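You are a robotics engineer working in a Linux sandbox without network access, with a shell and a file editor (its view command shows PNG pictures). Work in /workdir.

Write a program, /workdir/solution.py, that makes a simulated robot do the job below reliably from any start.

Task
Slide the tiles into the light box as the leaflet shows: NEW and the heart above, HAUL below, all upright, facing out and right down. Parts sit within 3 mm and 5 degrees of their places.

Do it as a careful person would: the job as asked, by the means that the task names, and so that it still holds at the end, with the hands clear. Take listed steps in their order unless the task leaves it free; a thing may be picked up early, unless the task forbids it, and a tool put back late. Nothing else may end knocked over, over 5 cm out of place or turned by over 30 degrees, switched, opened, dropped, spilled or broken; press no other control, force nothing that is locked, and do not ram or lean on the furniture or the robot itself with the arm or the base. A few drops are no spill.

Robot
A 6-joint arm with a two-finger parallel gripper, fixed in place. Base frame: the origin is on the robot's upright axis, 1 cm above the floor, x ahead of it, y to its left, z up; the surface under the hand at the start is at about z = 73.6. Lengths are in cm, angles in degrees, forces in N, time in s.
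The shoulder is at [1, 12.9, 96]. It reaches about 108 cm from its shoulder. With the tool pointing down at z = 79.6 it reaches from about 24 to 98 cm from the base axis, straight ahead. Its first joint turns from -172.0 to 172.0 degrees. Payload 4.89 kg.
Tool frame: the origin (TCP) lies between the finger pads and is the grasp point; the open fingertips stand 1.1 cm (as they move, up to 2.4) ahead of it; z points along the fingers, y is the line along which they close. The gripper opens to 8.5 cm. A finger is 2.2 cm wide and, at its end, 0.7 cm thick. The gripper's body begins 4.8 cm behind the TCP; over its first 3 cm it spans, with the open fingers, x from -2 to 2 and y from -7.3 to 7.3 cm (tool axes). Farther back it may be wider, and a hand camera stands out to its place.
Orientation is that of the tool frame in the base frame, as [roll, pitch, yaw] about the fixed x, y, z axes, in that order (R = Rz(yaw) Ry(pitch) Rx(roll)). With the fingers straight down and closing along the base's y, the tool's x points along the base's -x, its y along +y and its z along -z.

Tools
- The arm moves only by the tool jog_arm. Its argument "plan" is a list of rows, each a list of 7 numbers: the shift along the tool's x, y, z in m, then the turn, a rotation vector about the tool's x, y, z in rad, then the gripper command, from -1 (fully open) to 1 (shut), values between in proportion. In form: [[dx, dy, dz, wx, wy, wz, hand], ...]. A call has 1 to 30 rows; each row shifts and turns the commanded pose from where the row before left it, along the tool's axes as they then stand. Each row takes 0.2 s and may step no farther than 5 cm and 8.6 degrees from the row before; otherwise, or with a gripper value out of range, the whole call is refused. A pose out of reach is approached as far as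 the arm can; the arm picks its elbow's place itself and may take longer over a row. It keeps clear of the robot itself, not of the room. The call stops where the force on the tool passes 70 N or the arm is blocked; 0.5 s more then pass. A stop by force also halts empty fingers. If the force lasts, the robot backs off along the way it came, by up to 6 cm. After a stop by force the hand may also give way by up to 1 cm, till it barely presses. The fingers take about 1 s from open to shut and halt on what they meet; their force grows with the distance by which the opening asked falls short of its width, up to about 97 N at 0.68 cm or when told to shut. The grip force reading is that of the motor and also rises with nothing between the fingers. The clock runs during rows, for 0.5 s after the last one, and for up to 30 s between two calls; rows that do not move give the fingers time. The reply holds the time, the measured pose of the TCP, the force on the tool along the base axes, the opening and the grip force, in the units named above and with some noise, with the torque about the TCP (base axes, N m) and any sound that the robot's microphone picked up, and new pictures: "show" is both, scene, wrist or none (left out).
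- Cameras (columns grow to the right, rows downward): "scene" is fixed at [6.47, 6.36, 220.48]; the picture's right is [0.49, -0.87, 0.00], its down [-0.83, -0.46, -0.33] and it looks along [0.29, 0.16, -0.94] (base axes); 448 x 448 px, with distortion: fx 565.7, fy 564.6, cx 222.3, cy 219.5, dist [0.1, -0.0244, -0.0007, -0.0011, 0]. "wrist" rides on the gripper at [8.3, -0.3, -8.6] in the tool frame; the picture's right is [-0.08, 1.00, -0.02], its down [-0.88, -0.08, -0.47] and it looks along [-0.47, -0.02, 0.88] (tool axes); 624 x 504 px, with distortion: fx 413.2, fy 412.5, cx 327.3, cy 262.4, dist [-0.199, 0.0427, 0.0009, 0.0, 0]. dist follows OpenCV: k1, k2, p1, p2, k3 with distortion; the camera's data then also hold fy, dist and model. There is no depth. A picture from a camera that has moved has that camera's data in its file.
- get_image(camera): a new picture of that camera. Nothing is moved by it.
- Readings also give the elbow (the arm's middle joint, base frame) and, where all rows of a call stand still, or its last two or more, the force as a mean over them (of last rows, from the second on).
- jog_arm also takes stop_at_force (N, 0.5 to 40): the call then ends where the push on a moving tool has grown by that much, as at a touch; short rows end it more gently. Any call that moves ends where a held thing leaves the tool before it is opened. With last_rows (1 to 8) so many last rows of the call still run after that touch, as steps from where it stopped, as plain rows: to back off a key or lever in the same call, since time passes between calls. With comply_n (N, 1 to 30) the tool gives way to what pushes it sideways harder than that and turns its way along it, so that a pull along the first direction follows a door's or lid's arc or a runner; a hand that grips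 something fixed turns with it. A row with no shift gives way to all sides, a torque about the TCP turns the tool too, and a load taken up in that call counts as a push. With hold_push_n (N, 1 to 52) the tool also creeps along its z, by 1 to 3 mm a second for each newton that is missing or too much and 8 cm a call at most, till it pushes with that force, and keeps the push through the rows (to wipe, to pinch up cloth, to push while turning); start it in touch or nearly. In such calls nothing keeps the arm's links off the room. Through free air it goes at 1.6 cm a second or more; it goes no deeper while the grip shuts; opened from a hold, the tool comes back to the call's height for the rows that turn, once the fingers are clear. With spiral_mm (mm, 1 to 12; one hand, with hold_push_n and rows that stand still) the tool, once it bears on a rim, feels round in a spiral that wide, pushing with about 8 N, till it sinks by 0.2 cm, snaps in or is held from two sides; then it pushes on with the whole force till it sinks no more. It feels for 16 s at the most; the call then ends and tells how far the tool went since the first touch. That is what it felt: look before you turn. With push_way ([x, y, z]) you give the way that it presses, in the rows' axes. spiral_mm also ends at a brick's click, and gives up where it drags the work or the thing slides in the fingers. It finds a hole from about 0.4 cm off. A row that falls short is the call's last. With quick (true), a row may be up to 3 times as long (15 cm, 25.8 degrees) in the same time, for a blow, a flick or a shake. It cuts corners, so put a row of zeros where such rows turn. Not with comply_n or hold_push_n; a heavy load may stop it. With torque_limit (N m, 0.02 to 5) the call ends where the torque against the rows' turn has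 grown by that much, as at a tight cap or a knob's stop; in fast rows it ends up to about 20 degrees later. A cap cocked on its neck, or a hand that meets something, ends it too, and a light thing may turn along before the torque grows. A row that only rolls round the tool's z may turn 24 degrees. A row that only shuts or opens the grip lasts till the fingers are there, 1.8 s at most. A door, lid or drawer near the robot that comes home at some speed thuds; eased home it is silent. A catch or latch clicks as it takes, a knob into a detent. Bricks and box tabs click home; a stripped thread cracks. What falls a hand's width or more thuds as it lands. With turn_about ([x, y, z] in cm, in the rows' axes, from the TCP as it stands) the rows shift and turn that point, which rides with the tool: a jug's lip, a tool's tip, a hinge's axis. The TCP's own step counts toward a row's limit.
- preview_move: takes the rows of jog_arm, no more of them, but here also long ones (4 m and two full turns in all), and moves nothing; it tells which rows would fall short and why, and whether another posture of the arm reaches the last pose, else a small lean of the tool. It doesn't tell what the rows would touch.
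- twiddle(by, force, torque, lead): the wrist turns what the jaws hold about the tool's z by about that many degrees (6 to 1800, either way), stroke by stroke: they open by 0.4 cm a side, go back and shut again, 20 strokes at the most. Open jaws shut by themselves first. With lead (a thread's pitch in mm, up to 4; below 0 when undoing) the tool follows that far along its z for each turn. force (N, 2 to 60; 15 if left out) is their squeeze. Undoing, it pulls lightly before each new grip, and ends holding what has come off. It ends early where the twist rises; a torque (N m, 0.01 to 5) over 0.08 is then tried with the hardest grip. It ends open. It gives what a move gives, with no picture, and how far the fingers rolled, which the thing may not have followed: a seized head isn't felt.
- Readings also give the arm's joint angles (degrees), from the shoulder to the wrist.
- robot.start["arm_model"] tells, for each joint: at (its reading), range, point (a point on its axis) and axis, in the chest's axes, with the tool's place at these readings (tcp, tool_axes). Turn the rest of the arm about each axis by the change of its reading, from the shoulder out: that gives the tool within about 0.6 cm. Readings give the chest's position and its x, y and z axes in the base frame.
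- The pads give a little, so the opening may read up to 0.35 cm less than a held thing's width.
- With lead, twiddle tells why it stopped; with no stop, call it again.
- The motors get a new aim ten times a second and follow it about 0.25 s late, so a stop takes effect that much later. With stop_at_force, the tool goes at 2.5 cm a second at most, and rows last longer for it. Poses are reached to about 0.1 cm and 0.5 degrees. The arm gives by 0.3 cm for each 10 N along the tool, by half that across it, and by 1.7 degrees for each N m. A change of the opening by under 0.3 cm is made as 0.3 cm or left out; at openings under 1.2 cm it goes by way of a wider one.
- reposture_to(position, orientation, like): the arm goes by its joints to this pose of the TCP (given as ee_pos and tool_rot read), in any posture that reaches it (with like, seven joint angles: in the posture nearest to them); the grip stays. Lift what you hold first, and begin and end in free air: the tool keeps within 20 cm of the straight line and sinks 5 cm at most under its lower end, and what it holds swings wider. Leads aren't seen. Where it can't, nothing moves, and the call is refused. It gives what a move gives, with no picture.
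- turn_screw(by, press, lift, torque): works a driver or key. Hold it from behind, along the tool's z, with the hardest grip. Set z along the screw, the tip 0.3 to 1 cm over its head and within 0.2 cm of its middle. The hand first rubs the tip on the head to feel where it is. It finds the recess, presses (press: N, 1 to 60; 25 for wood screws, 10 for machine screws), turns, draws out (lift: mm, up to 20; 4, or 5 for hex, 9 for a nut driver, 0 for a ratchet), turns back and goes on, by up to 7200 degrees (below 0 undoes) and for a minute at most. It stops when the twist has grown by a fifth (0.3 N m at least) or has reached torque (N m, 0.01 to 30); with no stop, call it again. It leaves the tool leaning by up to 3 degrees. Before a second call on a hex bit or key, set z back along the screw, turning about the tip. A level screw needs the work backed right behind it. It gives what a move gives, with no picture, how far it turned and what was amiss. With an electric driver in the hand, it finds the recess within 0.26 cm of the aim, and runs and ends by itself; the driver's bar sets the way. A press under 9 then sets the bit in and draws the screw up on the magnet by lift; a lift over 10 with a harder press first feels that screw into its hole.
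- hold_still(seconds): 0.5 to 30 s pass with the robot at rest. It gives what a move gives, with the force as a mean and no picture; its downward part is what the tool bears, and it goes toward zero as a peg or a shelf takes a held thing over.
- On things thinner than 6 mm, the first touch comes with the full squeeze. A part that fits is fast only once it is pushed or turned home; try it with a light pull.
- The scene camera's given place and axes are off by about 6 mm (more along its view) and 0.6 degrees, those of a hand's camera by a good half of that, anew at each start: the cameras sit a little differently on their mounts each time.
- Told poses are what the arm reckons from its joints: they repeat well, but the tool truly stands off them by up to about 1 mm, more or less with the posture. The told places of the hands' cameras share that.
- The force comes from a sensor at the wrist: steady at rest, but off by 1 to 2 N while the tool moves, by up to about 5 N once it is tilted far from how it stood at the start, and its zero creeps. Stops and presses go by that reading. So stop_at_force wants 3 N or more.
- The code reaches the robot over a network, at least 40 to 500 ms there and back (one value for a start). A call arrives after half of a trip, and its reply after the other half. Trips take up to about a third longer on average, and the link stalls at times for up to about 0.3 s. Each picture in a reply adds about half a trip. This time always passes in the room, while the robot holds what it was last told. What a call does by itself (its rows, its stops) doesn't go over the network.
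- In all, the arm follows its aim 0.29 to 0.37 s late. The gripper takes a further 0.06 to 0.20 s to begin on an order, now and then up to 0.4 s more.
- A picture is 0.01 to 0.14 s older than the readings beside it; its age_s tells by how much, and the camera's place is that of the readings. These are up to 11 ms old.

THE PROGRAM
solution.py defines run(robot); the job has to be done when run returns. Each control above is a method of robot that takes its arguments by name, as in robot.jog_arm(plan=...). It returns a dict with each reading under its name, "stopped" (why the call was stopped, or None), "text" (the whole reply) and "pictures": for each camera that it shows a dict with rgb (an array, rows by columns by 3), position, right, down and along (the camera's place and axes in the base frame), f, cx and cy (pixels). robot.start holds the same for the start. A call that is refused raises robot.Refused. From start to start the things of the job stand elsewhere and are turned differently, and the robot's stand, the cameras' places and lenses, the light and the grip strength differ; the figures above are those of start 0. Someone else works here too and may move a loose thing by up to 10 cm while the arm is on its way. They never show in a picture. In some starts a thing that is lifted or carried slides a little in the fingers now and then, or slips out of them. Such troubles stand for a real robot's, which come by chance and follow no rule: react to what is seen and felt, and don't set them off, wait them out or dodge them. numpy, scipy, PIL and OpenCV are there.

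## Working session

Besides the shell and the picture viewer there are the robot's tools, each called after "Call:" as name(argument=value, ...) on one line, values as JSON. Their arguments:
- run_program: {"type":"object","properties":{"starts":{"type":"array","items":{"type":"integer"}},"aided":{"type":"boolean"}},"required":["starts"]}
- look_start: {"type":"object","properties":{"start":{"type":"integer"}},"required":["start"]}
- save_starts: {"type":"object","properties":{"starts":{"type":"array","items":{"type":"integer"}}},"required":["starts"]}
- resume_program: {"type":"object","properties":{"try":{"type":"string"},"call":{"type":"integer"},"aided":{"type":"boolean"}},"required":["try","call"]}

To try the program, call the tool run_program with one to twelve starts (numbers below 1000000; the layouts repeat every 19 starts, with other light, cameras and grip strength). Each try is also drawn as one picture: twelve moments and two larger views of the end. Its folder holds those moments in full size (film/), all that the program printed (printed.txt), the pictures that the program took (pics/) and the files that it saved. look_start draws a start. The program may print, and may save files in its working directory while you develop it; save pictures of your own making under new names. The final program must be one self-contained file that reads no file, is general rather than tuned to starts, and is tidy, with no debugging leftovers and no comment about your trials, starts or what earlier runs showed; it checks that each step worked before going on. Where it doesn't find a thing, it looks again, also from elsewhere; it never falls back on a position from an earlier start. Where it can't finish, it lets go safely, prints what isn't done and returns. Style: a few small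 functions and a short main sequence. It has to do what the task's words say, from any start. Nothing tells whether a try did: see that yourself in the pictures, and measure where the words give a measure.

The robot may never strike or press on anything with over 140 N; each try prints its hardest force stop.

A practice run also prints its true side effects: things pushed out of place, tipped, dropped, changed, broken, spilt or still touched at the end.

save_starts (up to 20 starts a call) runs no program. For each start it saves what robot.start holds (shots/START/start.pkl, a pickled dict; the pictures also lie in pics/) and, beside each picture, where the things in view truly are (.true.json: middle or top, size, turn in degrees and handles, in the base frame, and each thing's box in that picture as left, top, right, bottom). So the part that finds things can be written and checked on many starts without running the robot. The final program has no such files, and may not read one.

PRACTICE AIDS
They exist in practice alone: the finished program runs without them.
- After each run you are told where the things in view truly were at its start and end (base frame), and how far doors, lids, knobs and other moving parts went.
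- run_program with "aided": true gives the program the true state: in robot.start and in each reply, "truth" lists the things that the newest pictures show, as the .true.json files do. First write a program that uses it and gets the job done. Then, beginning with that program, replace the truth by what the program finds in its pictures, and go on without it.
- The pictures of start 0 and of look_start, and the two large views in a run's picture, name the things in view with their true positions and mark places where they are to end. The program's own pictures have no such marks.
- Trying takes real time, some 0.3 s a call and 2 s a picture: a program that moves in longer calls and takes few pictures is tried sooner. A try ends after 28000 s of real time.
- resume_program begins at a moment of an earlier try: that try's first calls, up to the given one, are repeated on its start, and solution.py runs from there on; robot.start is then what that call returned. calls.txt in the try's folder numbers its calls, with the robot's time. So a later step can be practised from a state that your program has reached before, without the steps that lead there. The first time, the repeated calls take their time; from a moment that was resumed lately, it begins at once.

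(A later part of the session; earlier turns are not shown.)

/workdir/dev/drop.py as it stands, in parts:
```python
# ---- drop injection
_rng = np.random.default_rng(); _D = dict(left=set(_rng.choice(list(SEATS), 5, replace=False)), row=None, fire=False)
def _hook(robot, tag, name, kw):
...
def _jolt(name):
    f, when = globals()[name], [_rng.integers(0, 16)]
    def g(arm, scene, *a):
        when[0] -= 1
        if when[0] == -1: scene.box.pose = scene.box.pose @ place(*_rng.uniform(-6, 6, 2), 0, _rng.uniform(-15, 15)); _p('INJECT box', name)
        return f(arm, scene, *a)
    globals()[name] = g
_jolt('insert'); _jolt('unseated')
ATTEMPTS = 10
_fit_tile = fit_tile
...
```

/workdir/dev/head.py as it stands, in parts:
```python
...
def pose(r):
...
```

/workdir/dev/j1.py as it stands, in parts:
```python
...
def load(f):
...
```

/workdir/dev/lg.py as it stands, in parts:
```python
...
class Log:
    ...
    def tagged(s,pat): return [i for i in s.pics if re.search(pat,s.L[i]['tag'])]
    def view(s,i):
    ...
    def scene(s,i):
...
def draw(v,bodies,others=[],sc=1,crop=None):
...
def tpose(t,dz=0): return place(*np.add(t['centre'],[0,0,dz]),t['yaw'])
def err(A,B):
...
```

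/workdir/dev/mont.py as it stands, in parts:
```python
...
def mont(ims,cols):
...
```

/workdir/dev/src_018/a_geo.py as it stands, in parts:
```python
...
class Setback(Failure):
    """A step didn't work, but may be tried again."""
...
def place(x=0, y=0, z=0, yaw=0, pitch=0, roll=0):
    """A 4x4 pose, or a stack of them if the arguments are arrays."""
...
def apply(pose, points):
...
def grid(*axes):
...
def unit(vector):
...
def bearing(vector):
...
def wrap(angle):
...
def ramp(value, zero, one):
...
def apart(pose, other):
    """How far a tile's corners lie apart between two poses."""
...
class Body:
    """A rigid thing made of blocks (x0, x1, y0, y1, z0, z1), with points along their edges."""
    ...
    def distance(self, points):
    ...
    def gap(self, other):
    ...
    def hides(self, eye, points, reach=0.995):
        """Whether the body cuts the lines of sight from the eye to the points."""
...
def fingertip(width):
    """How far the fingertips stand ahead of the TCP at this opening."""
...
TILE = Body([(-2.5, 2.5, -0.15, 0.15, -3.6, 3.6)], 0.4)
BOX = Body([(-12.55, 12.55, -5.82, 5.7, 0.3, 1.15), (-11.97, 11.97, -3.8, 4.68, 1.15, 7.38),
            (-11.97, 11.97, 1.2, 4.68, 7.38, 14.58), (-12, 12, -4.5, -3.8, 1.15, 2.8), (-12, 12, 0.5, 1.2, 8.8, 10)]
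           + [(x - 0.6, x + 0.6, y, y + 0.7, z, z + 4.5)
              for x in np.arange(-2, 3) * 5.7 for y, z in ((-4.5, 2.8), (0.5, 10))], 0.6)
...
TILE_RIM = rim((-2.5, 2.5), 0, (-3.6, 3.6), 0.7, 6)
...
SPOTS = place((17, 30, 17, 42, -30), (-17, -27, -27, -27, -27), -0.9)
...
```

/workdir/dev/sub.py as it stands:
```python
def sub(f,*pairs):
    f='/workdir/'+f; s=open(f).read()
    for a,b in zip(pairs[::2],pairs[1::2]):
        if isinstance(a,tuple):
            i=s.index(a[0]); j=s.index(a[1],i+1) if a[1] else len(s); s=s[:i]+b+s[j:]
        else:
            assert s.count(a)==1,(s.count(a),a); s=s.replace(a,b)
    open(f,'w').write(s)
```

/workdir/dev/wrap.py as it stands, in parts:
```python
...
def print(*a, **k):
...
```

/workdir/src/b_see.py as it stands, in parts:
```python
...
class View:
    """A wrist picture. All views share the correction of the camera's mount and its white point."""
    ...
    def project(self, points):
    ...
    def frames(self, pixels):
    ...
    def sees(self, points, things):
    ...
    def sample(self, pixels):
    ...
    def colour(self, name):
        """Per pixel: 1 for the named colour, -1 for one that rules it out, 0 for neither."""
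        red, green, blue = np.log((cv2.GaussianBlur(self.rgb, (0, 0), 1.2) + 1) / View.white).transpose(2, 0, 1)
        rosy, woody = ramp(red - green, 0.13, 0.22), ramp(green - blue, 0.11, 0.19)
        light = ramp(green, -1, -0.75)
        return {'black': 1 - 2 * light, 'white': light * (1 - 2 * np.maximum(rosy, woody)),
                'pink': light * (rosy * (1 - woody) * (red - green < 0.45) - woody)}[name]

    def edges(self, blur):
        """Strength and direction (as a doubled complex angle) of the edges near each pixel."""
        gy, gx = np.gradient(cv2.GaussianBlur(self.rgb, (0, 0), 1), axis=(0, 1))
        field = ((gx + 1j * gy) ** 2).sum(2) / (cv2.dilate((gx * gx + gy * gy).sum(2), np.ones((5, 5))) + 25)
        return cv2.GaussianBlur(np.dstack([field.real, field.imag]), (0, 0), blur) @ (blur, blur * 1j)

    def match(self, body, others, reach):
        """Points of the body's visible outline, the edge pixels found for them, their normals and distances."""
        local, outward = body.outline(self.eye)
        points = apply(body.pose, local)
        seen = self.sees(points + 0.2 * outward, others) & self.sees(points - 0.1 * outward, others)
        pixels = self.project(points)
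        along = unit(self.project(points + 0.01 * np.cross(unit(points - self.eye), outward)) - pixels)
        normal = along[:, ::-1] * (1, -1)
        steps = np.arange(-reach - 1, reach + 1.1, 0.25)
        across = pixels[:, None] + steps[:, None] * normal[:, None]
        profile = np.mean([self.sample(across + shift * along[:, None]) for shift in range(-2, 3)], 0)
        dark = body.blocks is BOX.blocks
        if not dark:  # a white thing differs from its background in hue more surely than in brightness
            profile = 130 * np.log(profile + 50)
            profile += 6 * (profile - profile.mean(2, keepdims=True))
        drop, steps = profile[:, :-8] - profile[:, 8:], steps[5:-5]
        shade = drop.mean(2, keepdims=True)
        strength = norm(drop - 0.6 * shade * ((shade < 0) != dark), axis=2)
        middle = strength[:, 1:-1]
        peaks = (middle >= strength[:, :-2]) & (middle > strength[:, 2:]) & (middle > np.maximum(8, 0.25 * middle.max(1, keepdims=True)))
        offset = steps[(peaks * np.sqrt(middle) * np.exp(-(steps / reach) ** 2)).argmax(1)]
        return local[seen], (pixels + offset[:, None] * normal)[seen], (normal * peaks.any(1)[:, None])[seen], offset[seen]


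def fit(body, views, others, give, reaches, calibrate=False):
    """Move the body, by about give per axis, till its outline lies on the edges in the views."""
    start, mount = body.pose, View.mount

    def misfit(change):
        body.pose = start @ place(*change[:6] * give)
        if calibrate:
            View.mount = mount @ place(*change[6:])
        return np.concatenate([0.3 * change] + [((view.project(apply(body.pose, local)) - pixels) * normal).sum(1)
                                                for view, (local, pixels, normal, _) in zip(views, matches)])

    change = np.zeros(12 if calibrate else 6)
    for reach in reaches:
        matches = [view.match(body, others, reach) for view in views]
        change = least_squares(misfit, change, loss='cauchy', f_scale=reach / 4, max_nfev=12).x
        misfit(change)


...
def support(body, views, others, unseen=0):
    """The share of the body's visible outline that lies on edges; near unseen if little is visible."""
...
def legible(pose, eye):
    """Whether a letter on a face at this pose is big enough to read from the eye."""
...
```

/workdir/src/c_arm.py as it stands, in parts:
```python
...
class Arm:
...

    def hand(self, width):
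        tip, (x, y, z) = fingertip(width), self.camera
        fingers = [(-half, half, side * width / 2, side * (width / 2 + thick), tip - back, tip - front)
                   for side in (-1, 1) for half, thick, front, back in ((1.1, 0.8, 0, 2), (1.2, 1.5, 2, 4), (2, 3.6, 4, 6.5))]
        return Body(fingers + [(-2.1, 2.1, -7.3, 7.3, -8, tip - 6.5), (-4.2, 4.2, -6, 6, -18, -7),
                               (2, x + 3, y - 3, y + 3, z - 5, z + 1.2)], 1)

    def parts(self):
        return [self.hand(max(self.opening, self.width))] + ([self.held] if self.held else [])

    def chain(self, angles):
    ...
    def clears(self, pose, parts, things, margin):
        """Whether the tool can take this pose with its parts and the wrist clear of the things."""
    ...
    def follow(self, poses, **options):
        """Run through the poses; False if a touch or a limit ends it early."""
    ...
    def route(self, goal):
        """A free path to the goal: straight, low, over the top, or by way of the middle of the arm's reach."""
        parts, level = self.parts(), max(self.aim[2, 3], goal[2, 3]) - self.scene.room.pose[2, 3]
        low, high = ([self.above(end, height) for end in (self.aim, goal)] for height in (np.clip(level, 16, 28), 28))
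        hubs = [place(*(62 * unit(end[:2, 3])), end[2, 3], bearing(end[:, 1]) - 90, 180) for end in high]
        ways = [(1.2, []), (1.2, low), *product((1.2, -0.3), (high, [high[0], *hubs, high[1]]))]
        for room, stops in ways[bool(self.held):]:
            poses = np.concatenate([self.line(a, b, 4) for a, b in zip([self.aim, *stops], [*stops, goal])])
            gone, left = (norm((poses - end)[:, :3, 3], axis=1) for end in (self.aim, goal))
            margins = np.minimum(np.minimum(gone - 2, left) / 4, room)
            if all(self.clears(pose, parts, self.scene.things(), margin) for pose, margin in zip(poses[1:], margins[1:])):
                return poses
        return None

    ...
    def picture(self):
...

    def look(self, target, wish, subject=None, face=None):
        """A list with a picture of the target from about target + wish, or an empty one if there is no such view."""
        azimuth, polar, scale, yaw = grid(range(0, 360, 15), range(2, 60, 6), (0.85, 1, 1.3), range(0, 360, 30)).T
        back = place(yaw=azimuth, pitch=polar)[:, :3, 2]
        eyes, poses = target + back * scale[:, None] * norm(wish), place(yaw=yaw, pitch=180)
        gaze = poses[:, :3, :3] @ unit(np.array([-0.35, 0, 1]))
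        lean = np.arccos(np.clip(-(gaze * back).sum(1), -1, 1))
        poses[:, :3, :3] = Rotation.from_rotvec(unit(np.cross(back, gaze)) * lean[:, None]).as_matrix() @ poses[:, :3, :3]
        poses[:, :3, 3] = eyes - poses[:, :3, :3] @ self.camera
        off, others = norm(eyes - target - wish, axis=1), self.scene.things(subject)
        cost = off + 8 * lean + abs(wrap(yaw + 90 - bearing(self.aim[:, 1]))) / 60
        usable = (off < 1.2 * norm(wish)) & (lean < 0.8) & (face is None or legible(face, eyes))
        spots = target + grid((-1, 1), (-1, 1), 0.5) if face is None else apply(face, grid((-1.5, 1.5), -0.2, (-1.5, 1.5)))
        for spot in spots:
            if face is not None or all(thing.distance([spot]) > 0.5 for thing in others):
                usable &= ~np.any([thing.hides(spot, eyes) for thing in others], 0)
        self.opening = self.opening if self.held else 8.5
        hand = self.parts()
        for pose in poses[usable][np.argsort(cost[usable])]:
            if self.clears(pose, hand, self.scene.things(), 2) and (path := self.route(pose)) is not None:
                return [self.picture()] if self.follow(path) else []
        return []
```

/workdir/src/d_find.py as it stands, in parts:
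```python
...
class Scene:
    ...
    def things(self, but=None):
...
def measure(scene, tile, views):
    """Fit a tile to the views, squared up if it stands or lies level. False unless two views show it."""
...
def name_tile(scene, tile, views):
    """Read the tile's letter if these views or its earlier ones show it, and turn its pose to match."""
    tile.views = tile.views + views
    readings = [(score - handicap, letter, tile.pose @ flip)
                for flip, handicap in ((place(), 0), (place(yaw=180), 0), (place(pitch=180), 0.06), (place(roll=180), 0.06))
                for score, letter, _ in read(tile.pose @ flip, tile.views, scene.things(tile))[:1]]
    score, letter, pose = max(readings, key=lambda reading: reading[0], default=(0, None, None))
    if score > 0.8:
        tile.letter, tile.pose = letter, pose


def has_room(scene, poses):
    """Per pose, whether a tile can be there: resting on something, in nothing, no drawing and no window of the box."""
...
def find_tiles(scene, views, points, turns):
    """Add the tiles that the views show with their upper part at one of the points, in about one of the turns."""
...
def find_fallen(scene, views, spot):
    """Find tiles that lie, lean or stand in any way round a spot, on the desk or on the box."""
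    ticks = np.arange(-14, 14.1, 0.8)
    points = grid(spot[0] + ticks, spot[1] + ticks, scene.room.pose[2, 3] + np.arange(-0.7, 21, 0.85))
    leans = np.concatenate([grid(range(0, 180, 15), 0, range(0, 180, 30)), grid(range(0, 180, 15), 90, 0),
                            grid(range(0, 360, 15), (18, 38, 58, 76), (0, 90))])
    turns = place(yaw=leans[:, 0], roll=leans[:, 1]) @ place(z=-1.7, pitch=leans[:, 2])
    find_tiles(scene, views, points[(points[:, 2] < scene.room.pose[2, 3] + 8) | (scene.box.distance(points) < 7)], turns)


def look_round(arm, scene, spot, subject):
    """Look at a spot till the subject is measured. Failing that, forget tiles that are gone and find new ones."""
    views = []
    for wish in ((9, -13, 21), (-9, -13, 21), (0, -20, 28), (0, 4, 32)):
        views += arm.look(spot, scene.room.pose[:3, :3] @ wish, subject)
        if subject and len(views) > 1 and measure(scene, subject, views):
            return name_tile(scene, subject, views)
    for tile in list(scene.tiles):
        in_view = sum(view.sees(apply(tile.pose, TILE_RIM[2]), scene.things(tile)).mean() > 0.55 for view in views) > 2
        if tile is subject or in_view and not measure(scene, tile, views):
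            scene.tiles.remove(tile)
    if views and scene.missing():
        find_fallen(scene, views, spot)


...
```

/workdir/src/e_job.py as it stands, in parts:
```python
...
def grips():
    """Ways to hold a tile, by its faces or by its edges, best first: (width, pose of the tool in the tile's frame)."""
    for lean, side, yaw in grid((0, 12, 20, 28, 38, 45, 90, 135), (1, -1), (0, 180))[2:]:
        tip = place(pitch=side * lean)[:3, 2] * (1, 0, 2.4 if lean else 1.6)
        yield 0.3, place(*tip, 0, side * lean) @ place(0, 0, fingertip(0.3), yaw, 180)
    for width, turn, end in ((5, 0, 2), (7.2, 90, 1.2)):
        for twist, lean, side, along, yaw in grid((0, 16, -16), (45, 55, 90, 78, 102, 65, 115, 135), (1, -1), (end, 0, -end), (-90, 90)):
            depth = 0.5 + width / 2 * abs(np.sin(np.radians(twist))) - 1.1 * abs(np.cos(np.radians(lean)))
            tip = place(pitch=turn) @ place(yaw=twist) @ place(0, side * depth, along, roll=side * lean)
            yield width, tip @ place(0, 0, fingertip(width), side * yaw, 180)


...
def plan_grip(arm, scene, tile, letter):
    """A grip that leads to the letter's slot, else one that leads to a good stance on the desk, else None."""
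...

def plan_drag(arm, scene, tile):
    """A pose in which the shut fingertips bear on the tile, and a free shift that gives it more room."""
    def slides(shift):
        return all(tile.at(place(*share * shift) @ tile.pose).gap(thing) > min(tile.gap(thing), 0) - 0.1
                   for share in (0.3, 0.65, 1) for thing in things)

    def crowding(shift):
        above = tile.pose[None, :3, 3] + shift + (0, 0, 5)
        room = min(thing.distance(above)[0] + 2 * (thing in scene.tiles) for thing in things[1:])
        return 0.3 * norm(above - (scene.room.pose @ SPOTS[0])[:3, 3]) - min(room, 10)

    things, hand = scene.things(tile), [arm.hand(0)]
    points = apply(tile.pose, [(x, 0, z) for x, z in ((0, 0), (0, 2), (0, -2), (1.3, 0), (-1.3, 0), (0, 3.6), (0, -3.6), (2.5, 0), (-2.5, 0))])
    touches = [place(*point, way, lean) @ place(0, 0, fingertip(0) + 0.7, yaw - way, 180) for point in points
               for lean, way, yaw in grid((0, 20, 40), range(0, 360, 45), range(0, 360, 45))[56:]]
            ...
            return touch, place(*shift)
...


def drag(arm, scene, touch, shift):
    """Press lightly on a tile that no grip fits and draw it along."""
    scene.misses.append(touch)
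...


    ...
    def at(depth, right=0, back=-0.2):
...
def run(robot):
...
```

View /workdir/dev/a.png

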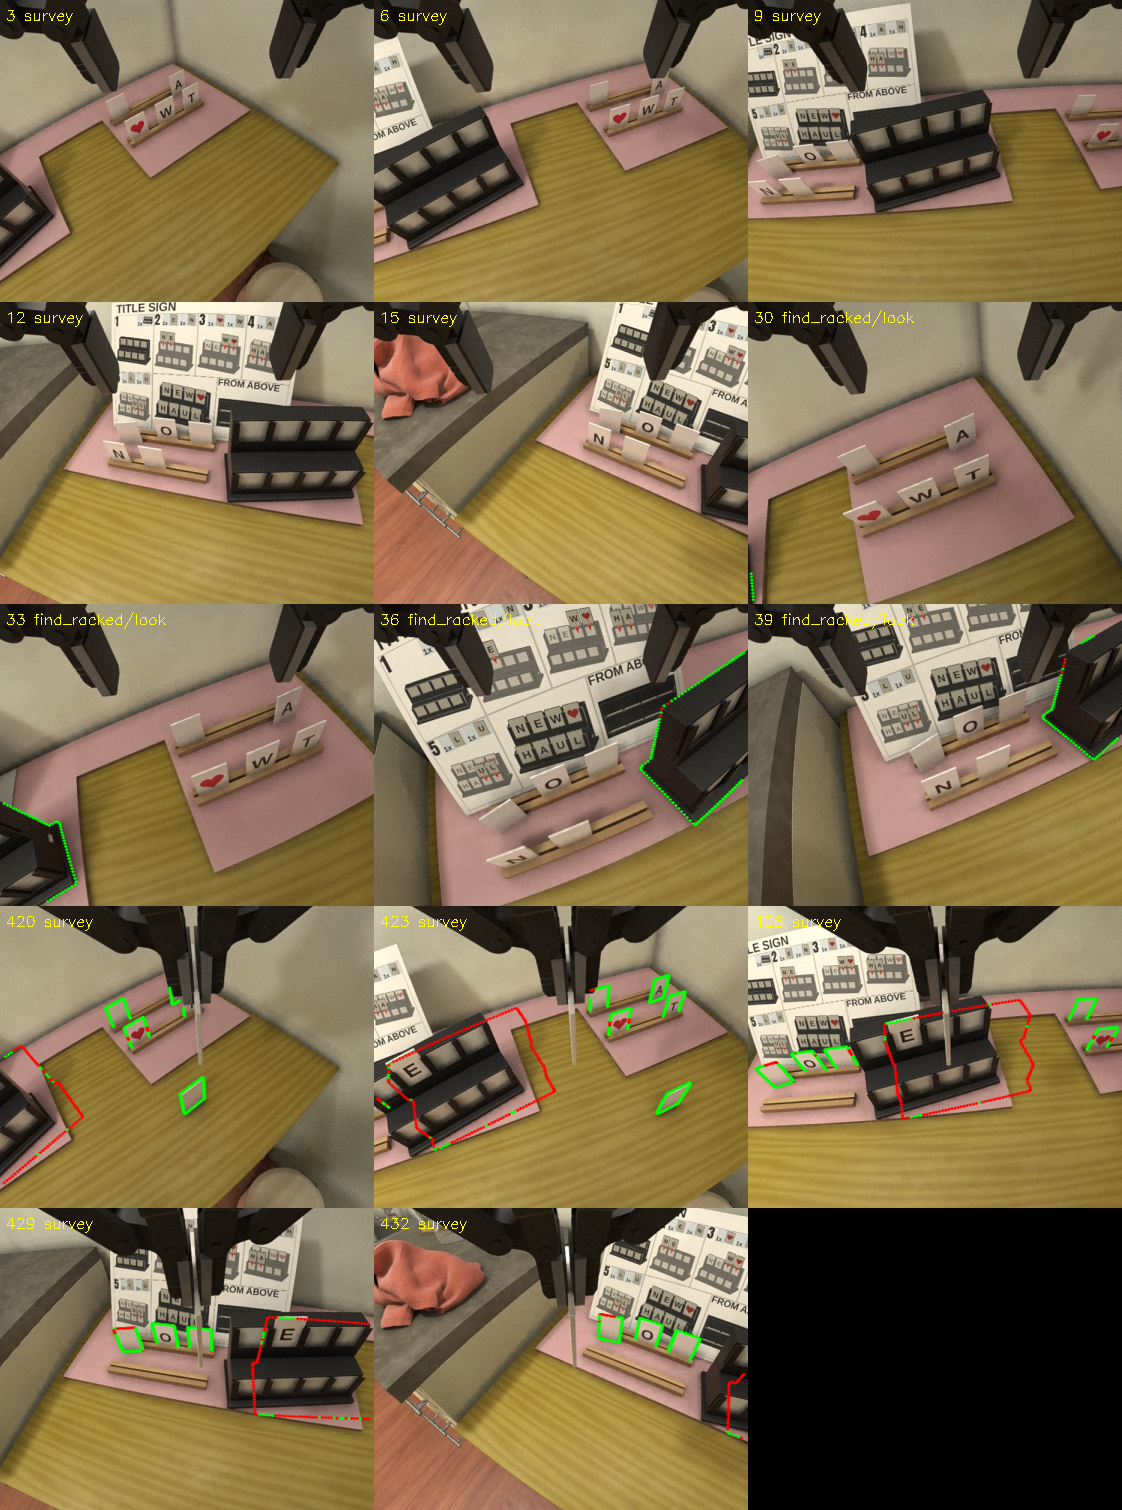

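```bash
cd /workdir/dev && export OMP_NUM_THREADS=1 OPENBLAS_NUM_THREADS=1 && cat > m3.py <<'E'
from lg import *
from multiprocessing import Pool
def one(run):
    try:
        G=Log(os.path.basename(run)); ids=G.tagged('^survey|^find_racked'); k=[i for i in G.pics if i not in ids][0]; ids=[i for i in ids if i<k]
    except Exception: return
    V=[G.view(i) for i in ids]; S=G.scene(k); G.view(k); S.tiles=[]
    T={n:t for v in V for n,t in v.T.items() if 'tile' in n}; tiles=[TILE.at(tpose(t)) for t in T.values()]
    def col(v,P,oth):
        ok=v.sees(P,oth); c=np.log((v.sample(v.project(P)[None])[0][ok]+1)/View.white); return np.c_[c[:,0]-c[:,1],c[:,1]-c[:,2],c[:,1]]
    rimp=TILE_RIM[2][TILE_RIM[0][:,2]>-1.3]
    ct=np.concatenate([col(v,apply(t.pose,rimp),S.things()+[o for o in tiles if o is not t]) for t in tiles for v in V if abs(unit(v.eye-t.pose[:3,3])@t.pose[:3,1])>.35])
    cb=np.concatenate([col(v,apply(S.room.pose,grid(list(range(-55,5,4))+list(range(28,56,4)),range(-16,10,3),0)),S.things()+tiles) for v in V])
    cr=np.concatenate([col(v,apply(S.room.pose,grid(range(29,48),(-7.3,2.7),1.3)),S.things()+tiles) for v in V])
    cd=np.concatenate([col(v,apply(S.room.pose,grid(range(-55,55,4),range(-38,-20,3),0)),S.things()+tiles) for v in V])
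    p=lambda c,q:np.percentile(c,q,axis=0)
    print(run[-4:],'tile rg',p(ct[:,0],[50,90]),'gb',p(ct[:,1],[50,90]),'board',p(cb[:,0],[10,50]),p(cb[:,1],[50]),'rack',p(cr[:,:2],50),'desk',p(cd[:,:2],50),flush=True)
Pool(2).map(one,sorted(sum((glob.glob('/workdir/runs/'+a) for a in sys.argv[1:]),[])),1)
E
python3 m3.py '012*' '013*' '016*' '018*'
```

```text
rt10 tile rg [0.05 0.07] gb [0.06 0.07] board [0.21 0.23] [-0.01] rack [0.23 0.34] desk [0.08 0.34]
art1 tile rg [0.05 0.07] gb [0.01 0.04] board [0.19 0.21] [-0.] rack [0.21 0.35] desk [0.22 0.33]
rt15 tile rg [0.09 0.11] gb [0.03 0.06] board [0.23 0.24] [0.] rack [0.25 0.41] desk [0.15 0.76]
rt17 tile rg [0.04 0.07] gb [0.02 0.04] board [0.18 0.2 ] [-0.01] rack [0.2  0.39] desk [0.17 0.21]
art2 tile rg [0.06 0.08] gb [0.04 0.06] board [0.21 0.23] [0.02] rack [0.22 0.42] desk [0.15 0.19]
art3 tile rg [0.06 0.09] gb [0.04 0.07] board [0.22 0.23] [0.02] rack [0.22 0.4 ] desk [0.12 0.29]
art8 tile rg [0.06 0.08] gb [0.07 0.1 ] board [0.19 0.21] [0.02] rack [0.21 0.39] desk [0.28 0.29]
art5 tile rg [0.06 0.08] gb [0.01 0.03] board [0.23 0.25] [-0.06] rack [0.27 0.27] desk [0.18 0.3 ]
2001 tile rg [0.05 0.07] gb [0.03 0.05] board [0.21 0.23] [-0.03] rack [0.25 0.32] desk [0.15 0.27]
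2002 tile rg [0.05 0.08] gb [0.02 0.04] board [0.17 0.18] [-0.01] rack [0.2  0.29] desk [0.16 0.44]
2003 tile rg [0.06 0.08] gb [0.03 0.05] board [0.19 0.21] [0.01] rack [0.22 0.36] desk [0.25 0.37]
2004 tile rg [0.07 0.1 ] gb [0.03 0.05] board [0.26 0.27] [-0.07] rack [0.3  0.31] desk [0.27 0.37]
2005 tile rg [0.06 0.08] gb [0.05 0.07] board [0.2  0.22] [0.03] rack [0.22 0.4 ] desk [0.17 0.29]
2006 tile rg [0.06 0.09] gb [0.06 0.09] board [0.23 0.25] [0.02] rack [0.26 0.49] desk [0.25 0.33]
2007 tile rg [0.08 0.1 ] gb [0.02 0.05] board [0.21 0.23] [-0.04] rack [0.25 0.27] desk [0.21 0.22]
2008 tile rg [0.07 0.1 ] gb [0.03 0.05] board [0.23 0.24] [0.] rack [0.25 0.41] desk [0.18 0.73]
2009 tile rg [0.06 0.09] gb [0.01 0.03] board [0.21 0.23] [-0.01] rack [0.22 0.33] desk [0.19 0.21]
2010 tile rg [0.06 0.08] gb [0.03 0.05] board [0.2  0.22] [0.02] rack [0.2  0.42] desk [0.19 0.2 ]
2011 tile rg [0.08 0.1 ] gb [0.05 0.08] board [0.23 0.25] [-0.02] rack [0.27 0.39] desk [0.11 0.74]
2012 tile rg [0.07 0.1 ] gb [0.03 0.06] board [0.22 0.24] [-0.02] rack [0.26 0.33] desk [0.21 0.36]
2013 tile rg [0.08 0.1 ] gb [0.02 0.04] board [0.21 0.23] [0.01] rack [0.23 0.42] desk [0.29 0.28]
2014 tile rg [0.08 0.11] gb [0.03 0.05] board [0.23 0.25] [-0.01] rack [0.24 0.37] desk [0.14 0.37]
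2015 tile rg [0.06 0.08] gb [0.04 0.07] board [0.19 0.21] [0.01] rack [0.2  0.38] desk [0.35 0.16]
2016 tile rg [0.06 0.09] gb [0.02 0.04] board [0.21 0.24] [0.01] rack [0.24 0.46] desk [0.14 0.92]
2017 tile rg [0.08 0.1 ] gb [0.02 0.05] board [0.2  0.22] [0.02] rack [0.22 0.4 ] desk [0.26 0.31]
2018 tile rg [0.09 0.11] gb [0.04 0.05] board [0.2  0.22] [-0.02] rack [0.23 0.31] desk [0.12 0.66]
2019 tile rg [0.06 0.08] gb [0.03 0.05] board [0.21 0.23] [-0.02] rack [0.25 0.32] desk [0.26 0.16]
2020 tile rg [0.07 0.1 ] gb [0.02 0.04] board [0.21 0.23] [-0.01] rack [0.24 0.38] desk [0.28 0.31]
2021 tile rg [0.07 0.1 ] gb [0.03 0.05] board [0.25 0.27] [-0.02] rack [0.28 0.41] desk [0.15 0.49]
2022 tile rg [0.06 0.08] gb [0.05 0.07] board [0.22 0.24] [-0.06] rack [0.26 0.29] desk [0.27 0.19]
2023 tile rg [0.05 0.08] gb [0.01 0.03] board [0.2  0.22] [-0.02] rack [0.22 0.3 ] desk [0.23 0.07]
```

```bash
cd /workdir/dev && export OMP_NUM_THREADS=1 OPENBLAS_NUM_THREADS=1 && python3 - <<'E'
from sub import sub
sub('src/b_see.py',
('        light = ramp(green', '    def edges'),
'''        light = ramp(green, -1, -0.75)
        off_heart = cv2.dilate(red - green, np.ones((7, 7))) < 0.6
        return {'black': 1 - 2 * light, 'white': light * off_heart * (1 - 2 * np.maximum(rosy, woody)),
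                'pink': light * (rosy * (1 - woody) * (red - green < 0.45) - woody)}[name]

''')
E
python3 h1.py '016*' '018_start201*' '018_start202[0-3]' '013*' '012*'
```

```text
012_start1 10 +++++++++.+  [] 17
012_start10 10 ++++++++++  [] 17
012_start15 10 ++++++++++  [] 17
012_start17 10 ++++++++++  [] 19
012_start3 10 ++++++++++  [] 18
012_start2 10 ++.+++++++.+  [] 20
012_start8 10 ++++++++++  [] 17
012_start5 10 ++++++++++  [] 18
013_start2001 10 ++++++++++  [] 16
013_start2002 10 +++++++.+.++  [] 21
013_start2003 10 ++++++++++  [] 17
013_start2004 10 +++++++++..+  [] 18
013_start2005 10 ++++++++++  [] 19
013_start2006 10 ++++++++++  [] 17
013_start2007 10 ++++++++++  [] 16
013_start2008 10 ++++++++++  [] 17
013_start2009 10 ++++++++++  [] 17
013_start2010 10 ++++++++++  [] 16
016_start2011 10 +++++++++.+  [] 18
016_start2012 10 ++++++++++  [] 19
016_start2013 10 ++++++++++  [] 17
016_start2014 10 ++++++++++  [] 17
016_start2015 9 ++++++++.+....... MISS ['letter a tile'] 23
016_start2016 10 ++++++.++.++  [] 19
018_start2017 10 ++++++++++  [] 18
018_start2018 10 +++++++.+++  [] 21
018_start2019 10 ++++++++++  [] 20
018_start2020 10 ++++++++++  [] 18
018_start2021 10 +++++++++.+  [] 20
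018_start2022 10 +++++++++.+  [] 20
018_start2023 10 +++++++++.+  [] 18
```

```bash
cd /workdir/dev && export OMP_NUM_THREADS=1 OPENBLAS_NUM_THREADS=1 && cat > m2.py <<'E'
from lg import *
G=Log(sys.argv[1]); ids=G.tagged('^survey|^find_racked'); k=[i for i in G.pics if i not in ids][0]; ids=[i for i in ids if i<k]
V=[G.view(i) for i in ids]; S=G.scene(k); G.view(k)
T={n:t for v in V for n,t in v.T.items() if 'tile' in n}; t=T[sys.argv[2]]; B=TILE.at(tpose(t)); print(err(S.room.pose,B.pose),len(V))
W=[v for v in V if v.frames(v.project(B.pose[None,:3,3]))[0]]
print([round(support(B,[v],S.things()),2) for v in W],support(B,V,S.things()),measure(S,B,V),has_room(S,B.pose[None]))
cv2.imwrite('a.png',mont([draw(v,[B],S.things(),1.5,(B.pose[:3,3],130)) for v in W],8))
E
python3 m2.py 016_start2015 'letter a tile'
```

```text
[-35.87 -15.64   3.58   0.     0.    16.67] 12
[0.73, 0.0, 0.13] 0.5555555555555556 True [ True]
```

View /workdir/dev/a.png

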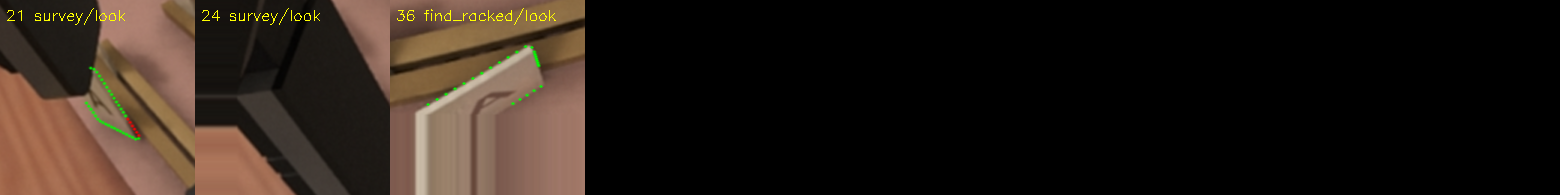

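Call:
save_starts(starts=[3001,3002,3003,3004,3005,3006,3007,3008,3009,3010,3011,3012,3013,3014,3015,3016,3017,3018,3019,3020])

```text
shots/3001: start.pkl, pics/000_scene.true.json, pics/000_wrist.true.json
shots/3002: start.pkl, pics/000_scene.true.json, pics/000_wrist.true.json
shots/3003: start.pkl, pics/000_scene.true.json, pics/000_wrist.true.json
shots/3004: start.pkl, pics/000_scene.true.json, pics/000_wrist.true.json
shots/3005: start.pkl, pics/000_scene.true.json, pics/000_wrist.true.json
shots/3006: start.pkl, pics/000_scene.true.json, pics/000_wrist.true.json
shots/3007: start.pkl, pics/000_scene.true.json, pics/000_wrist.true.json
shots/3008: start.pkl, pics/000_scene.true.json, pics/000_wrist.true.json
shots/3009: start.pkl, pics/000_scene.true.json, pics/000_wrist.true.json
shots/3010: start.pkl, pics/000_scene.true.json, pics/000_wrist.true.json
shots/3011: start.pkl, pics/000_scene.true.json, pics/000_wrist.true.json
shots/3012: start.pkl, pics/000_scene.true.json, pics/000_wrist.true.json
shots/3013: start.pkl, pics/000_scene.true.json, pics/000_wrist.true.json
shots/3014: start.pkl, pics/000_scene.true.json, pics/000_wrist.true.json
shots/3015: start.pkl, pics/000_scene.true.json, pics/000_wrist.true.json
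shots/3016: start.pkl, pics/000_scene.true.json, pics/000_wrist.true.json
shots/3017: start.pkl, pics/000_scene.true.json, pics/000_wrist.true.json
shots/3018: start.pkl, pics/000_scene.true.json, pics/000_wrist.true.json
shots/3019: start.pkl, pics/000_scene.true.json, pics/000_wrist.true.json
shots/3020: start.pkl, pics/000_scene.true.json, pics/000_wrist.true.json
```

```bash
cd /workdir && awk 'length>120 {print FILENAME": "FNR": "length}' src/*.py; ls shots/0 shots/0/pics
```

```text
src/b_see.py: 82: 137
src/b_see.py: 84: 123
src/c_arm.py: 28: 126
src/c_arm.py: 133: 122
src/c_arm.py: 154: 122
src/c_arm.py: 159: 123
src/d_find.py: 70: 124
src/d_find.py: 134: 122
src/e_job.py: 45: 137
src/e_job.py: 66: 133
src/e_job.py: 135: 143
src/e_job.py: 142: 121
shots/0:
pics
start.pkl

shots/0/pics:
000_scene.json
000_scene.png
000_scene.true.json
000_wrist.json
000_wrist.png
000_wrist.true.json
```

Call:
save_starts(starts=[3021,3022,3023,3024,3025,3026,3027,3028,3029,3030,3031,3032,3033,3034,3035,3036,3037,3038,3039,3040])

```text
shots/3021: start.pkl, pics/000_scene.true.json, pics/000_wrist.true.json
shots/3022: start.pkl, pics/000_scene.true.json, pics/000_wrist.true.json
shots/3023: start.pkl, pics/000_scene.true.json, pics/000_wrist.true.json
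shots/3024: start.pkl, pics/000_scene.true.json, pics/000_wrist.true.json
shots/3025: start.pkl, pics/000_scene.true.json, pics/000_wrist.true.json
shots/3026: start.pkl, pics/000_scene.true.json, pics/000_wrist.true.json
shots/3027: start.pkl, pics/000_scene.true.json, pics/000_wrist.true.json
shots/3028: start.pkl, pics/000_scene.true.json, pics/000_wrist.true.json
shots/3029: start.pkl, pics/000_scene.true.json, pics/000_wrist.true.json
shots/3030: start.pkl, pics/000_scene.true.json, pics/000_wrist.true.json
shots/3031: start.pkl, pics/000_scene.true.json, pics/000_wrist.true.json
shots/3032: start.pkl, pics/000_scene.true.json, pics/000_wrist.true.json
shots/3033: start.pkl, pics/000_scene.true.json, pics/000_wrist.true.json
shots/3034: start.pkl, pics/000_scene.true.json, pics/000_wrist.true.json
shots/3035: start.pkl, pics/000_scene.true.json, pics/000_wrist.true.json
shots/3036: start.pkl, pics/000_scene.true.json, pics/000_wrist.true.json
shots/3037: start.pkl, pics/000_scene.true.json, pics/000_wrist.true.json
shots/3038: start.pkl, pics/000_scene.true.json, pics/000_wrist.true.json
shots/3039: start.pkl, pics/000_scene.true.json, pics/000_wrist.true.json
shots/3040: start.pkl, pics/000_scene.true.json, pics/000_wrist.true.json
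```

Call:
save_starts(starts=[3041,3042,3043,3044,3045,3046,3047,3048,3049,3050,3051,3052,3053,3054,3055,3056,3057,3058,3059,3060])

```text
shots/3041: start.pkl, pics/000_scene.true.json, pics/000_wrist.true.json
shots/3042: start.pkl, pics/000_scene.true.json, pics/000_wrist.true.json
shots/3043: start.pkl, pics/000_scene.true.json, pics/000_wrist.true.json
shots/3044: start.pkl, pics/000_scene.true.json, pics/000_wrist.true.json
shots/3045: start.pkl, pics/000_scene.true.json, pics/000_wrist.true.json
shots/3046: start.pkl, pics/000_scene.true.json, pics/000_wrist.true.json
shots/3047: start.pkl, pics/000_scene.true.json, pics/000_wrist.true.json
shots/3048: start.pkl, pics/000_scene.true.json, pics/000_wrist.true.json
shots/3049: start.pkl, pics/000_scene.true.json, pics/000_wrist.true.json
shots/3050: start.pkl, pics/000_scene.true.json, pics/000_wrist.true.json
shots/3051: start.pkl, pics/000_scene.true.json, pics/000_wrist.true.json
shots/3052: start.pkl, pics/000_scene.true.json, pics/000_wrist.true.json
shots/3053: start.pkl, pics/000_scene.true.json, pics/000_wrist.true.json
shots/3054: start.pkl, pics/000_scene.true.json, pics/000_wrist.true.json
shots/3055: start.pkl, pics/000_scene.true.json, pics/000_wrist.true.json
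shots/3056: start.pkl, pics/000_scene.true.json, pics/000_wrist.true.json
shots/3057: start.pkl, pics/000_scene.true.json, pics/000_wrist.true.json
shots/3058: start.pkl, pics/000_scene.true.json, pics/000_wrist.true.json
shots/3059: start.pkl, pics/000_scene.true.json, pics/000_wrist.true.json
shots/3060: start.pkl, pics/000_scene.true.json, pics/000_wrist.true.json
```

Call:
save_starts(starts=[3061,3062,3063,3064,3065,3066,3067,3068,3069,3070,3071,3072,3073,3074,3075,3076,3077,3078,3079,3080])

```text
shots/3061: start.pkl, pics/000_scene.true.json, pics/000_wrist.true.json
shots/3062: start.pkl, pics/000_scene.true.json, pics/000_wrist.true.json
shots/3063: start.pkl, pics/000_scene.true.json, pics/000_wrist.true.json
shots/3064: start.pkl, pics/000_scene.true.json, pics/000_wrist.true.json
shots/3065: start.pkl, pics/000_scene.true.json, pics/000_wrist.true.json
shots/3066: start.pkl, pics/000_scene.true.json, pics/000_wrist.true.json
shots/3067: start.pkl, pics/000_scene.true.json, pics/000_wrist.true.json
shots/3068: start.pkl, pics/000_scene.true.json, pics/000_wrist.true.json
shots/3069: start.pkl, pics/000_scene.true.json, pics/000_wrist.true.json
shots/3070: start.pkl, pics/000_scene.true.json, pics/000_wrist.true.json
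shots/3071: start.pkl, pics/000_scene.true.json, pics/000_wrist.true.json
shots/3072: start.pkl, pics/000_scene.true.json, pics/000_wrist.true.json
shots/3073: start.pkl, pics/000_scene.true.json, pics/000_wrist.true.json
shots/3074: start.pkl, pics/000_scene.true.json, pics/000_wrist.true.json
shots/3075: start.pkl, pics/000_scene.true.json, pics/000_wrist.true.json
shots/3076: start.pkl, pics/000_scene.true.json, pics/000_wrist.true.json
shots/3077: start.pkl, pics/000_scene.true.json, pics/000_wrist.true.json
shots/3078: start.pkl, pics/000_scene.true.json, pics/000_wrist.true.json
shots/3079: start.pkl, pics/000_scene.true.json, pics/000_wrist.true.json
shots/3080: start.pkl, pics/000_scene.true.json, pics/000_wrist.true.json
```

```bash
cd /workdir/dev && python3 - <<'E'
import cv2,numpy as np
from mont import mont
ims=[]
for s in range(3001,3081):
    im=cv2.resize(cv2.imread(f'../shots/{s}/pics/000_wrist.png'),(156,126),interpolation=cv2.INTER_AREA); cv2.putText(im,str(s-3000),(2,14),0,.5,(0,255,255),1); ims.append(im)
cv2.imwrite('a.png',mont(ims,10))
E
```

```text
(no output)
```

View /workdir/dev/a.png

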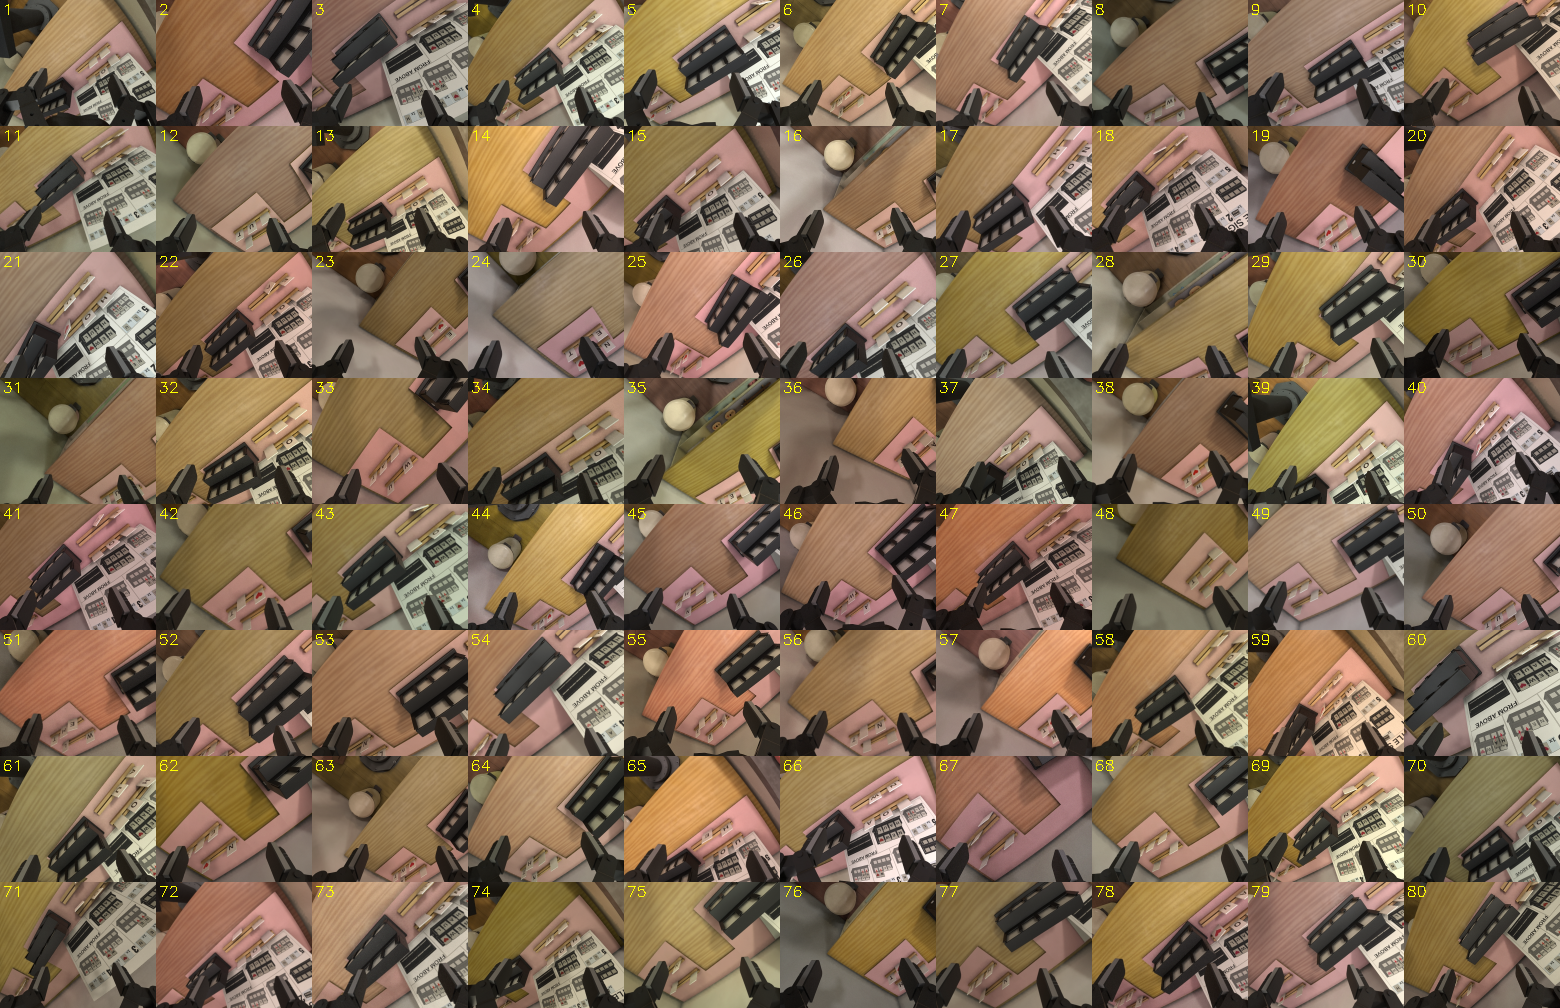

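```bash
cd /workdir/dev && export OMP_NUM_THREADS=1 OPENBLAS_NUM_THREADS=1 && python3 - <<'E'
from sub import sub
sub('src/b_see.py',
('        dark = body.blocks is BOX.blocks', 'def fit('),
'''        offset, found = edge_step(profile, steps, reach, dark=body.blocks is BOX.blocks)
        edge_pixels = pixels + offset[:, None] * normal
        return local[seen], edge_pixels[seen], (normal * found[:, None])[seen], offset[seen]


def edge_step(profiles, steps, reach, dark):
    """Where each colour profile steps from a dark or white thing to its background, and whether it does."""
    if not dark:  # a white thing differs from its background in hue more surely than in brightness
        profiles = 130 * np.log(profiles + 50)
        profiles += 6 * (profiles - profiles.mean(2, keepdims=True))
    drop, steps = profiles[:, :-8] - profiles[:, 8:], steps[5:-5]
    shade = drop.mean(2, keepdims=True)
    strength = norm(drop - 0.6 * shade * ((shade < 0) != dark), axis=2)
    middle = strength[:, 1:-1]
    least = np.maximum(8, 0.25 * middle.max(1, keepdims=True))
    peaks = (middle >= strength[:, :-2]) & (middle > strength[:, 2:]) & (middle > least)
    return steps[(peaks * np.sqrt(middle) * np.exp(-(steps / reach) ** 2)).argmax(1)], peaks.any(1)


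''')
sub('src/c_arm.py',
('    def hand(', '    def parts('),
'''    def hand(self, width):
        """Fingers, gripper and camera at this opening, in the tool's frame."""
        tip, (x, y, z) = fingertip(width), self.camera
        links = ((1.1, 0.8, 0, 2), (1.2, 1.5, 2, 4), (2, 3.6, 4, 6.5))
        fingers = [(-half, half, side * width / 2, side * (width / 2 + thick), tip - back, tip - front)
                   for side in (-1, 1) for half, thick, front, back in links]
        return Body(fingers + [(-2.1, 2.1, -7.3, 7.3, -8, tip - 6.5), (-4.2, 4.2, -6, 6, -18, -7),
                               (2, x + 3, y - 3, y + 3, z - 5, z + 1.2)], 1)

''',
'''        parts, level = self.parts(), max(self.aim[2, 3], goal[2, 3]) - self.scene.room.pose[2, 3]
''','''        parts, things = self.parts(), self.scene.things()
        level = max(self.aim[2, 3], goal[2, 3]) - self.scene.room.pose[2, 3]
''',
'all(self.clears(pose, parts, self.scene.things(), margin) for','all(self.clears(pose, parts, things, margin) for',
('    def look(', None),
'''    def viewpoints(self, target, wish):
        """Poses of the tool that aim the camera at the target from near target + wish, best first."""
        azimuth, polar, scale, yaw = grid(range(0, 360, 15), range(2, 60, 6), (0.85, 1, 1.3), range(0, 360, 30)).T
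        back = place(yaw=azimuth, pitch=polar)[:, :3, 2]
        eyes, poses = target + back * scale[:, None] * norm(wish), place(yaw=yaw, pitch=180)
        gaze = poses[:, :3, :3] @ unit(np.array([-0.35, 0, 1]))
        lean = np.arccos(np.clip(-(gaze * back).sum(1), -1, 1))
        tilt = Rotation.from_rotvec(unit(np.cross(back, gaze)) * lean[:, None])
        poses[:, :3, :3] = tilt.as_matrix() @ poses[:, :3, :3]
        poses[:, :3, 3] = eyes - poses[:, :3, :3] @ self.camera
        off = norm(eyes - target - wish, axis=1)
        cost = off + 8 * lean + abs(wrap(yaw + 90 - bearing(self.aim[:, 1]))) / 60
        near = (off < 1.2 * norm(wish)) & (lean < 0.8)
        return poses[near][np.argsort(cost[near])]

    def look(self, target, wish, subject=None, face=None):
        """A list with a picture of the target from about target + wish; empty if there is no such view."""
        poses, others = self.viewpoints(target, wish), self.scene.things(subject)
        if face is None:
            spots = target + grid((-1, 1), (-1, 1), 0.5)
            spots = spots[np.all([thing.distance(spots) > 0.5 for thing in others], 0)]
        else:
            spots = apply(face, grid((-1.5, 1.5), -0.2, (-1.5, 1.5)))
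            poses = poses[legible(face, apply(poses, [self.camera])[:, 0])]
        for spot, thing in product(spots, others):
            poses = poses[~thing.hides(spot, apply(poses, [self.camera])[:, 0])]
        self.opening = self.opening if self.held else 8.5
        hand = self.parts()
        for pose in poses:
            if self.clears(pose, hand, self.scene.things(), 2) and (path := self.route(pose)) is not None:
                return [self.picture()] if self.follow(path) else []
        return []
''')
sub('src/d_find.py',
'''    readings = [(score - handicap, letter, tile.pose @ flip)
                for flip, handicap in ((place(), 0), (place(yaw=180), 0), (place(pitch=180), 0.06), (place(roll=180), 0.06))
''','''    flips = ((place(), 0), (place(yaw=180), 0), (place(pitch=180), 0.06), (place(roll=180), 0.06))
    readings = [(score - handicap, letter, tile.pose @ flip) for flip, handicap in flips
''',
'''        in_view = sum(view.sees(apply(tile.pose, TILE_RIM[2]), scene.things(tile)).mean() > 0.55 for view in views) > 2
''','''        face = apply(tile.pose, TILE_RIM[2])
        in_view = sum(view.sees(face, scene.things(tile)).mean() > 0.55 for view in views) > 2
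''',
'''    find_tiles(scene, views, points[(points[:, 2] < scene.room.pose[2, 3] + 8) | (scene.box.distance(points) < 7)], turns)
''','''    low = (points[:, 2] < scene.room.pose[2, 3] + 8) | (scene.box.distance(points) < 7)
    find_tiles(scene, views, points[low], turns)
''')
sub('src/e_job.py',
'''    for width, turn, end in ((5, 0, 2), (7.2, 90, 1.2)):
        for twist, lean, side, along, yaw in grid((0, 16, -16), (45, 55, 90, 78, 102, 65, 115, 135), (1, -1), (end, 0, -end), (-90, 90)):
''','''    leans = (45, 55, 90, 78, 102, 65, 115, 135)
    for width, turn, end in ((5, 0, 2), (7.2, 90, 1.2)):
        for twist, lean, side, along, yaw in grid((0, 16, -16), leans, (1, -1), (end, 0, -end), (-90, 90)):
''',
('def plan_drag', 'def drag('),
'''def touches(arm, scene, tile):
    """Poses in which the shut fingertips bear on the tile's face or on one of its edges."""
    spots = np.concatenate([grid(0, 0, (0, 2, -2)), grid((1.3, -1.3), 0, 0),
                            grid(0, 0, (3.6, -3.6)), grid((2.5, -2.5), 0, 0)])
    poses = [place(*point, way, lean) @ place(0, 0, fingertip(0) + 0.7, yaw - way, 180)
             for point in apply(tile.pose, spots)
             for lean, way, yaw in grid((0, 20, 40), range(0, 360, 45), range(0, 360, 45)) if lean or not way]
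    hand = [arm.hand(0)]
    return [pose for pose in poses if arm.clears(pose, hand, scene.things(tile), 0.3)
            and arm.clears(place(z=2) @ pose, hand, scene.things(), 0.3)
            and all(apart(pose, miss) > 2 for miss in scene.misses)]


def plan_drag(arm, scene, tile):
    """A touch on the tile, and a free shift that gives the tile more room."""
    def slides(shift):
        return all(tile.at(place(*share * shift) @ tile.pose).gap(thing) > min(tile.gap(thing), 0) - 0.1
                   for share in (0.3, 0.65, 1) for thing in things)

    def crowding(shift):
        above = tile.pose[None, :3, 3] + shift + (0, 0, 5)
        room = min(thing.distance(above)[0] + 2 * (thing in scene.tiles) for thing in things[1:])
        return 0.3 * norm(above - (scene.room.pose @ SPOTS[0])[:3, 3]) - min(room, 10)

    things, hand = scene.things(tile), [arm.hand(0)]
    ways = (scene.room.pose @ place(yaw=range(0, 360, 15)))[:, :3, 0]
    shifts = sorted(filter(slides, [*3 * ways, *6 * ways]), key=crowding)
    for shift, touch in product(shifts, touches(arm, scene, tile)):
        if arm.clears(place(*shift) @ touch, hand, things, 0.3):
            return touch, place(*shift)
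    scene.tiles.remove(tile)  # so that it is sought afresh
    raise Setback('the tile is out of reach')


''')
E
cd ..; awk 'length>120 {print FILENAME": "FNR": "length}' src/*.py; sed -i 's/list(SEATS), 5, replace/list(SEATS), 2, replace/; s/_rng.integers(0, 16)/_rng.integers(0, 40)/; s/^ATTEMPTS = 10/ATTEMPTS = 14/' dev/drop.py; python3 dev/build.py wrap drop; cd dev; cat > m4.py <<'E'
from j1 import *
d,G,V,S=load('cases/018_2021_315.pkl'); arm=G.arm
arm.follow=lambda p:(print(err(S.room.pose,p[-1]@place(*arm.camera))),False)[1]
for wish in ((9, -13, 21), (-9, -13, 21), (0, -20, 28), (0, 4, 32)): arm.look(d['spot'],S.room.pose[:3,:3]@wish)
t=S.tiles[0]
for face in (t.pose,t.pose@place(yaw=180),t.pose@place(roll=90)): print(arm.look(face[:3, 3], (0, 0, 17) - 14 * face[:3, 1], t, face))
for c in ('018_2023_242','013_2004_314'):
    d,G,V,S=load('cases/%s.pkl'%c); l,p=pickle.load(open('cases/%s.pose'%c,'rb')); t=TILE.at(p); t.letter=l; S.tiles.append(t)
    print(plan_grip(G.arm,S,t,d['letter'])); print(plan_drag(G.arm,S,t)[1][:3,3])
E
python3 m4.py
```

```text
src/e_job.py: 67: 133
1096 lines
[  -1.93  -22.99   31.67 -146.04   95.76   29.96]
[-21.62 -22.27  31.67 -69.24 147.21  11.41]
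[  -9.59  -27.95   40.13 -115.77  130.81   20.38]
[ -14.76   -6.94   42.89  -15.97 -166.58    4.03]
[ -33.72  -17.98   21.08 -113.27  126.93   27.09]
[]
[-33.73   2.95  24.42 137.15 115.86  -0.85]
[]
[]
None
[ 1.92 -2.31  0.  ]
None
[ 3.84 -4.61  0.  ]
```

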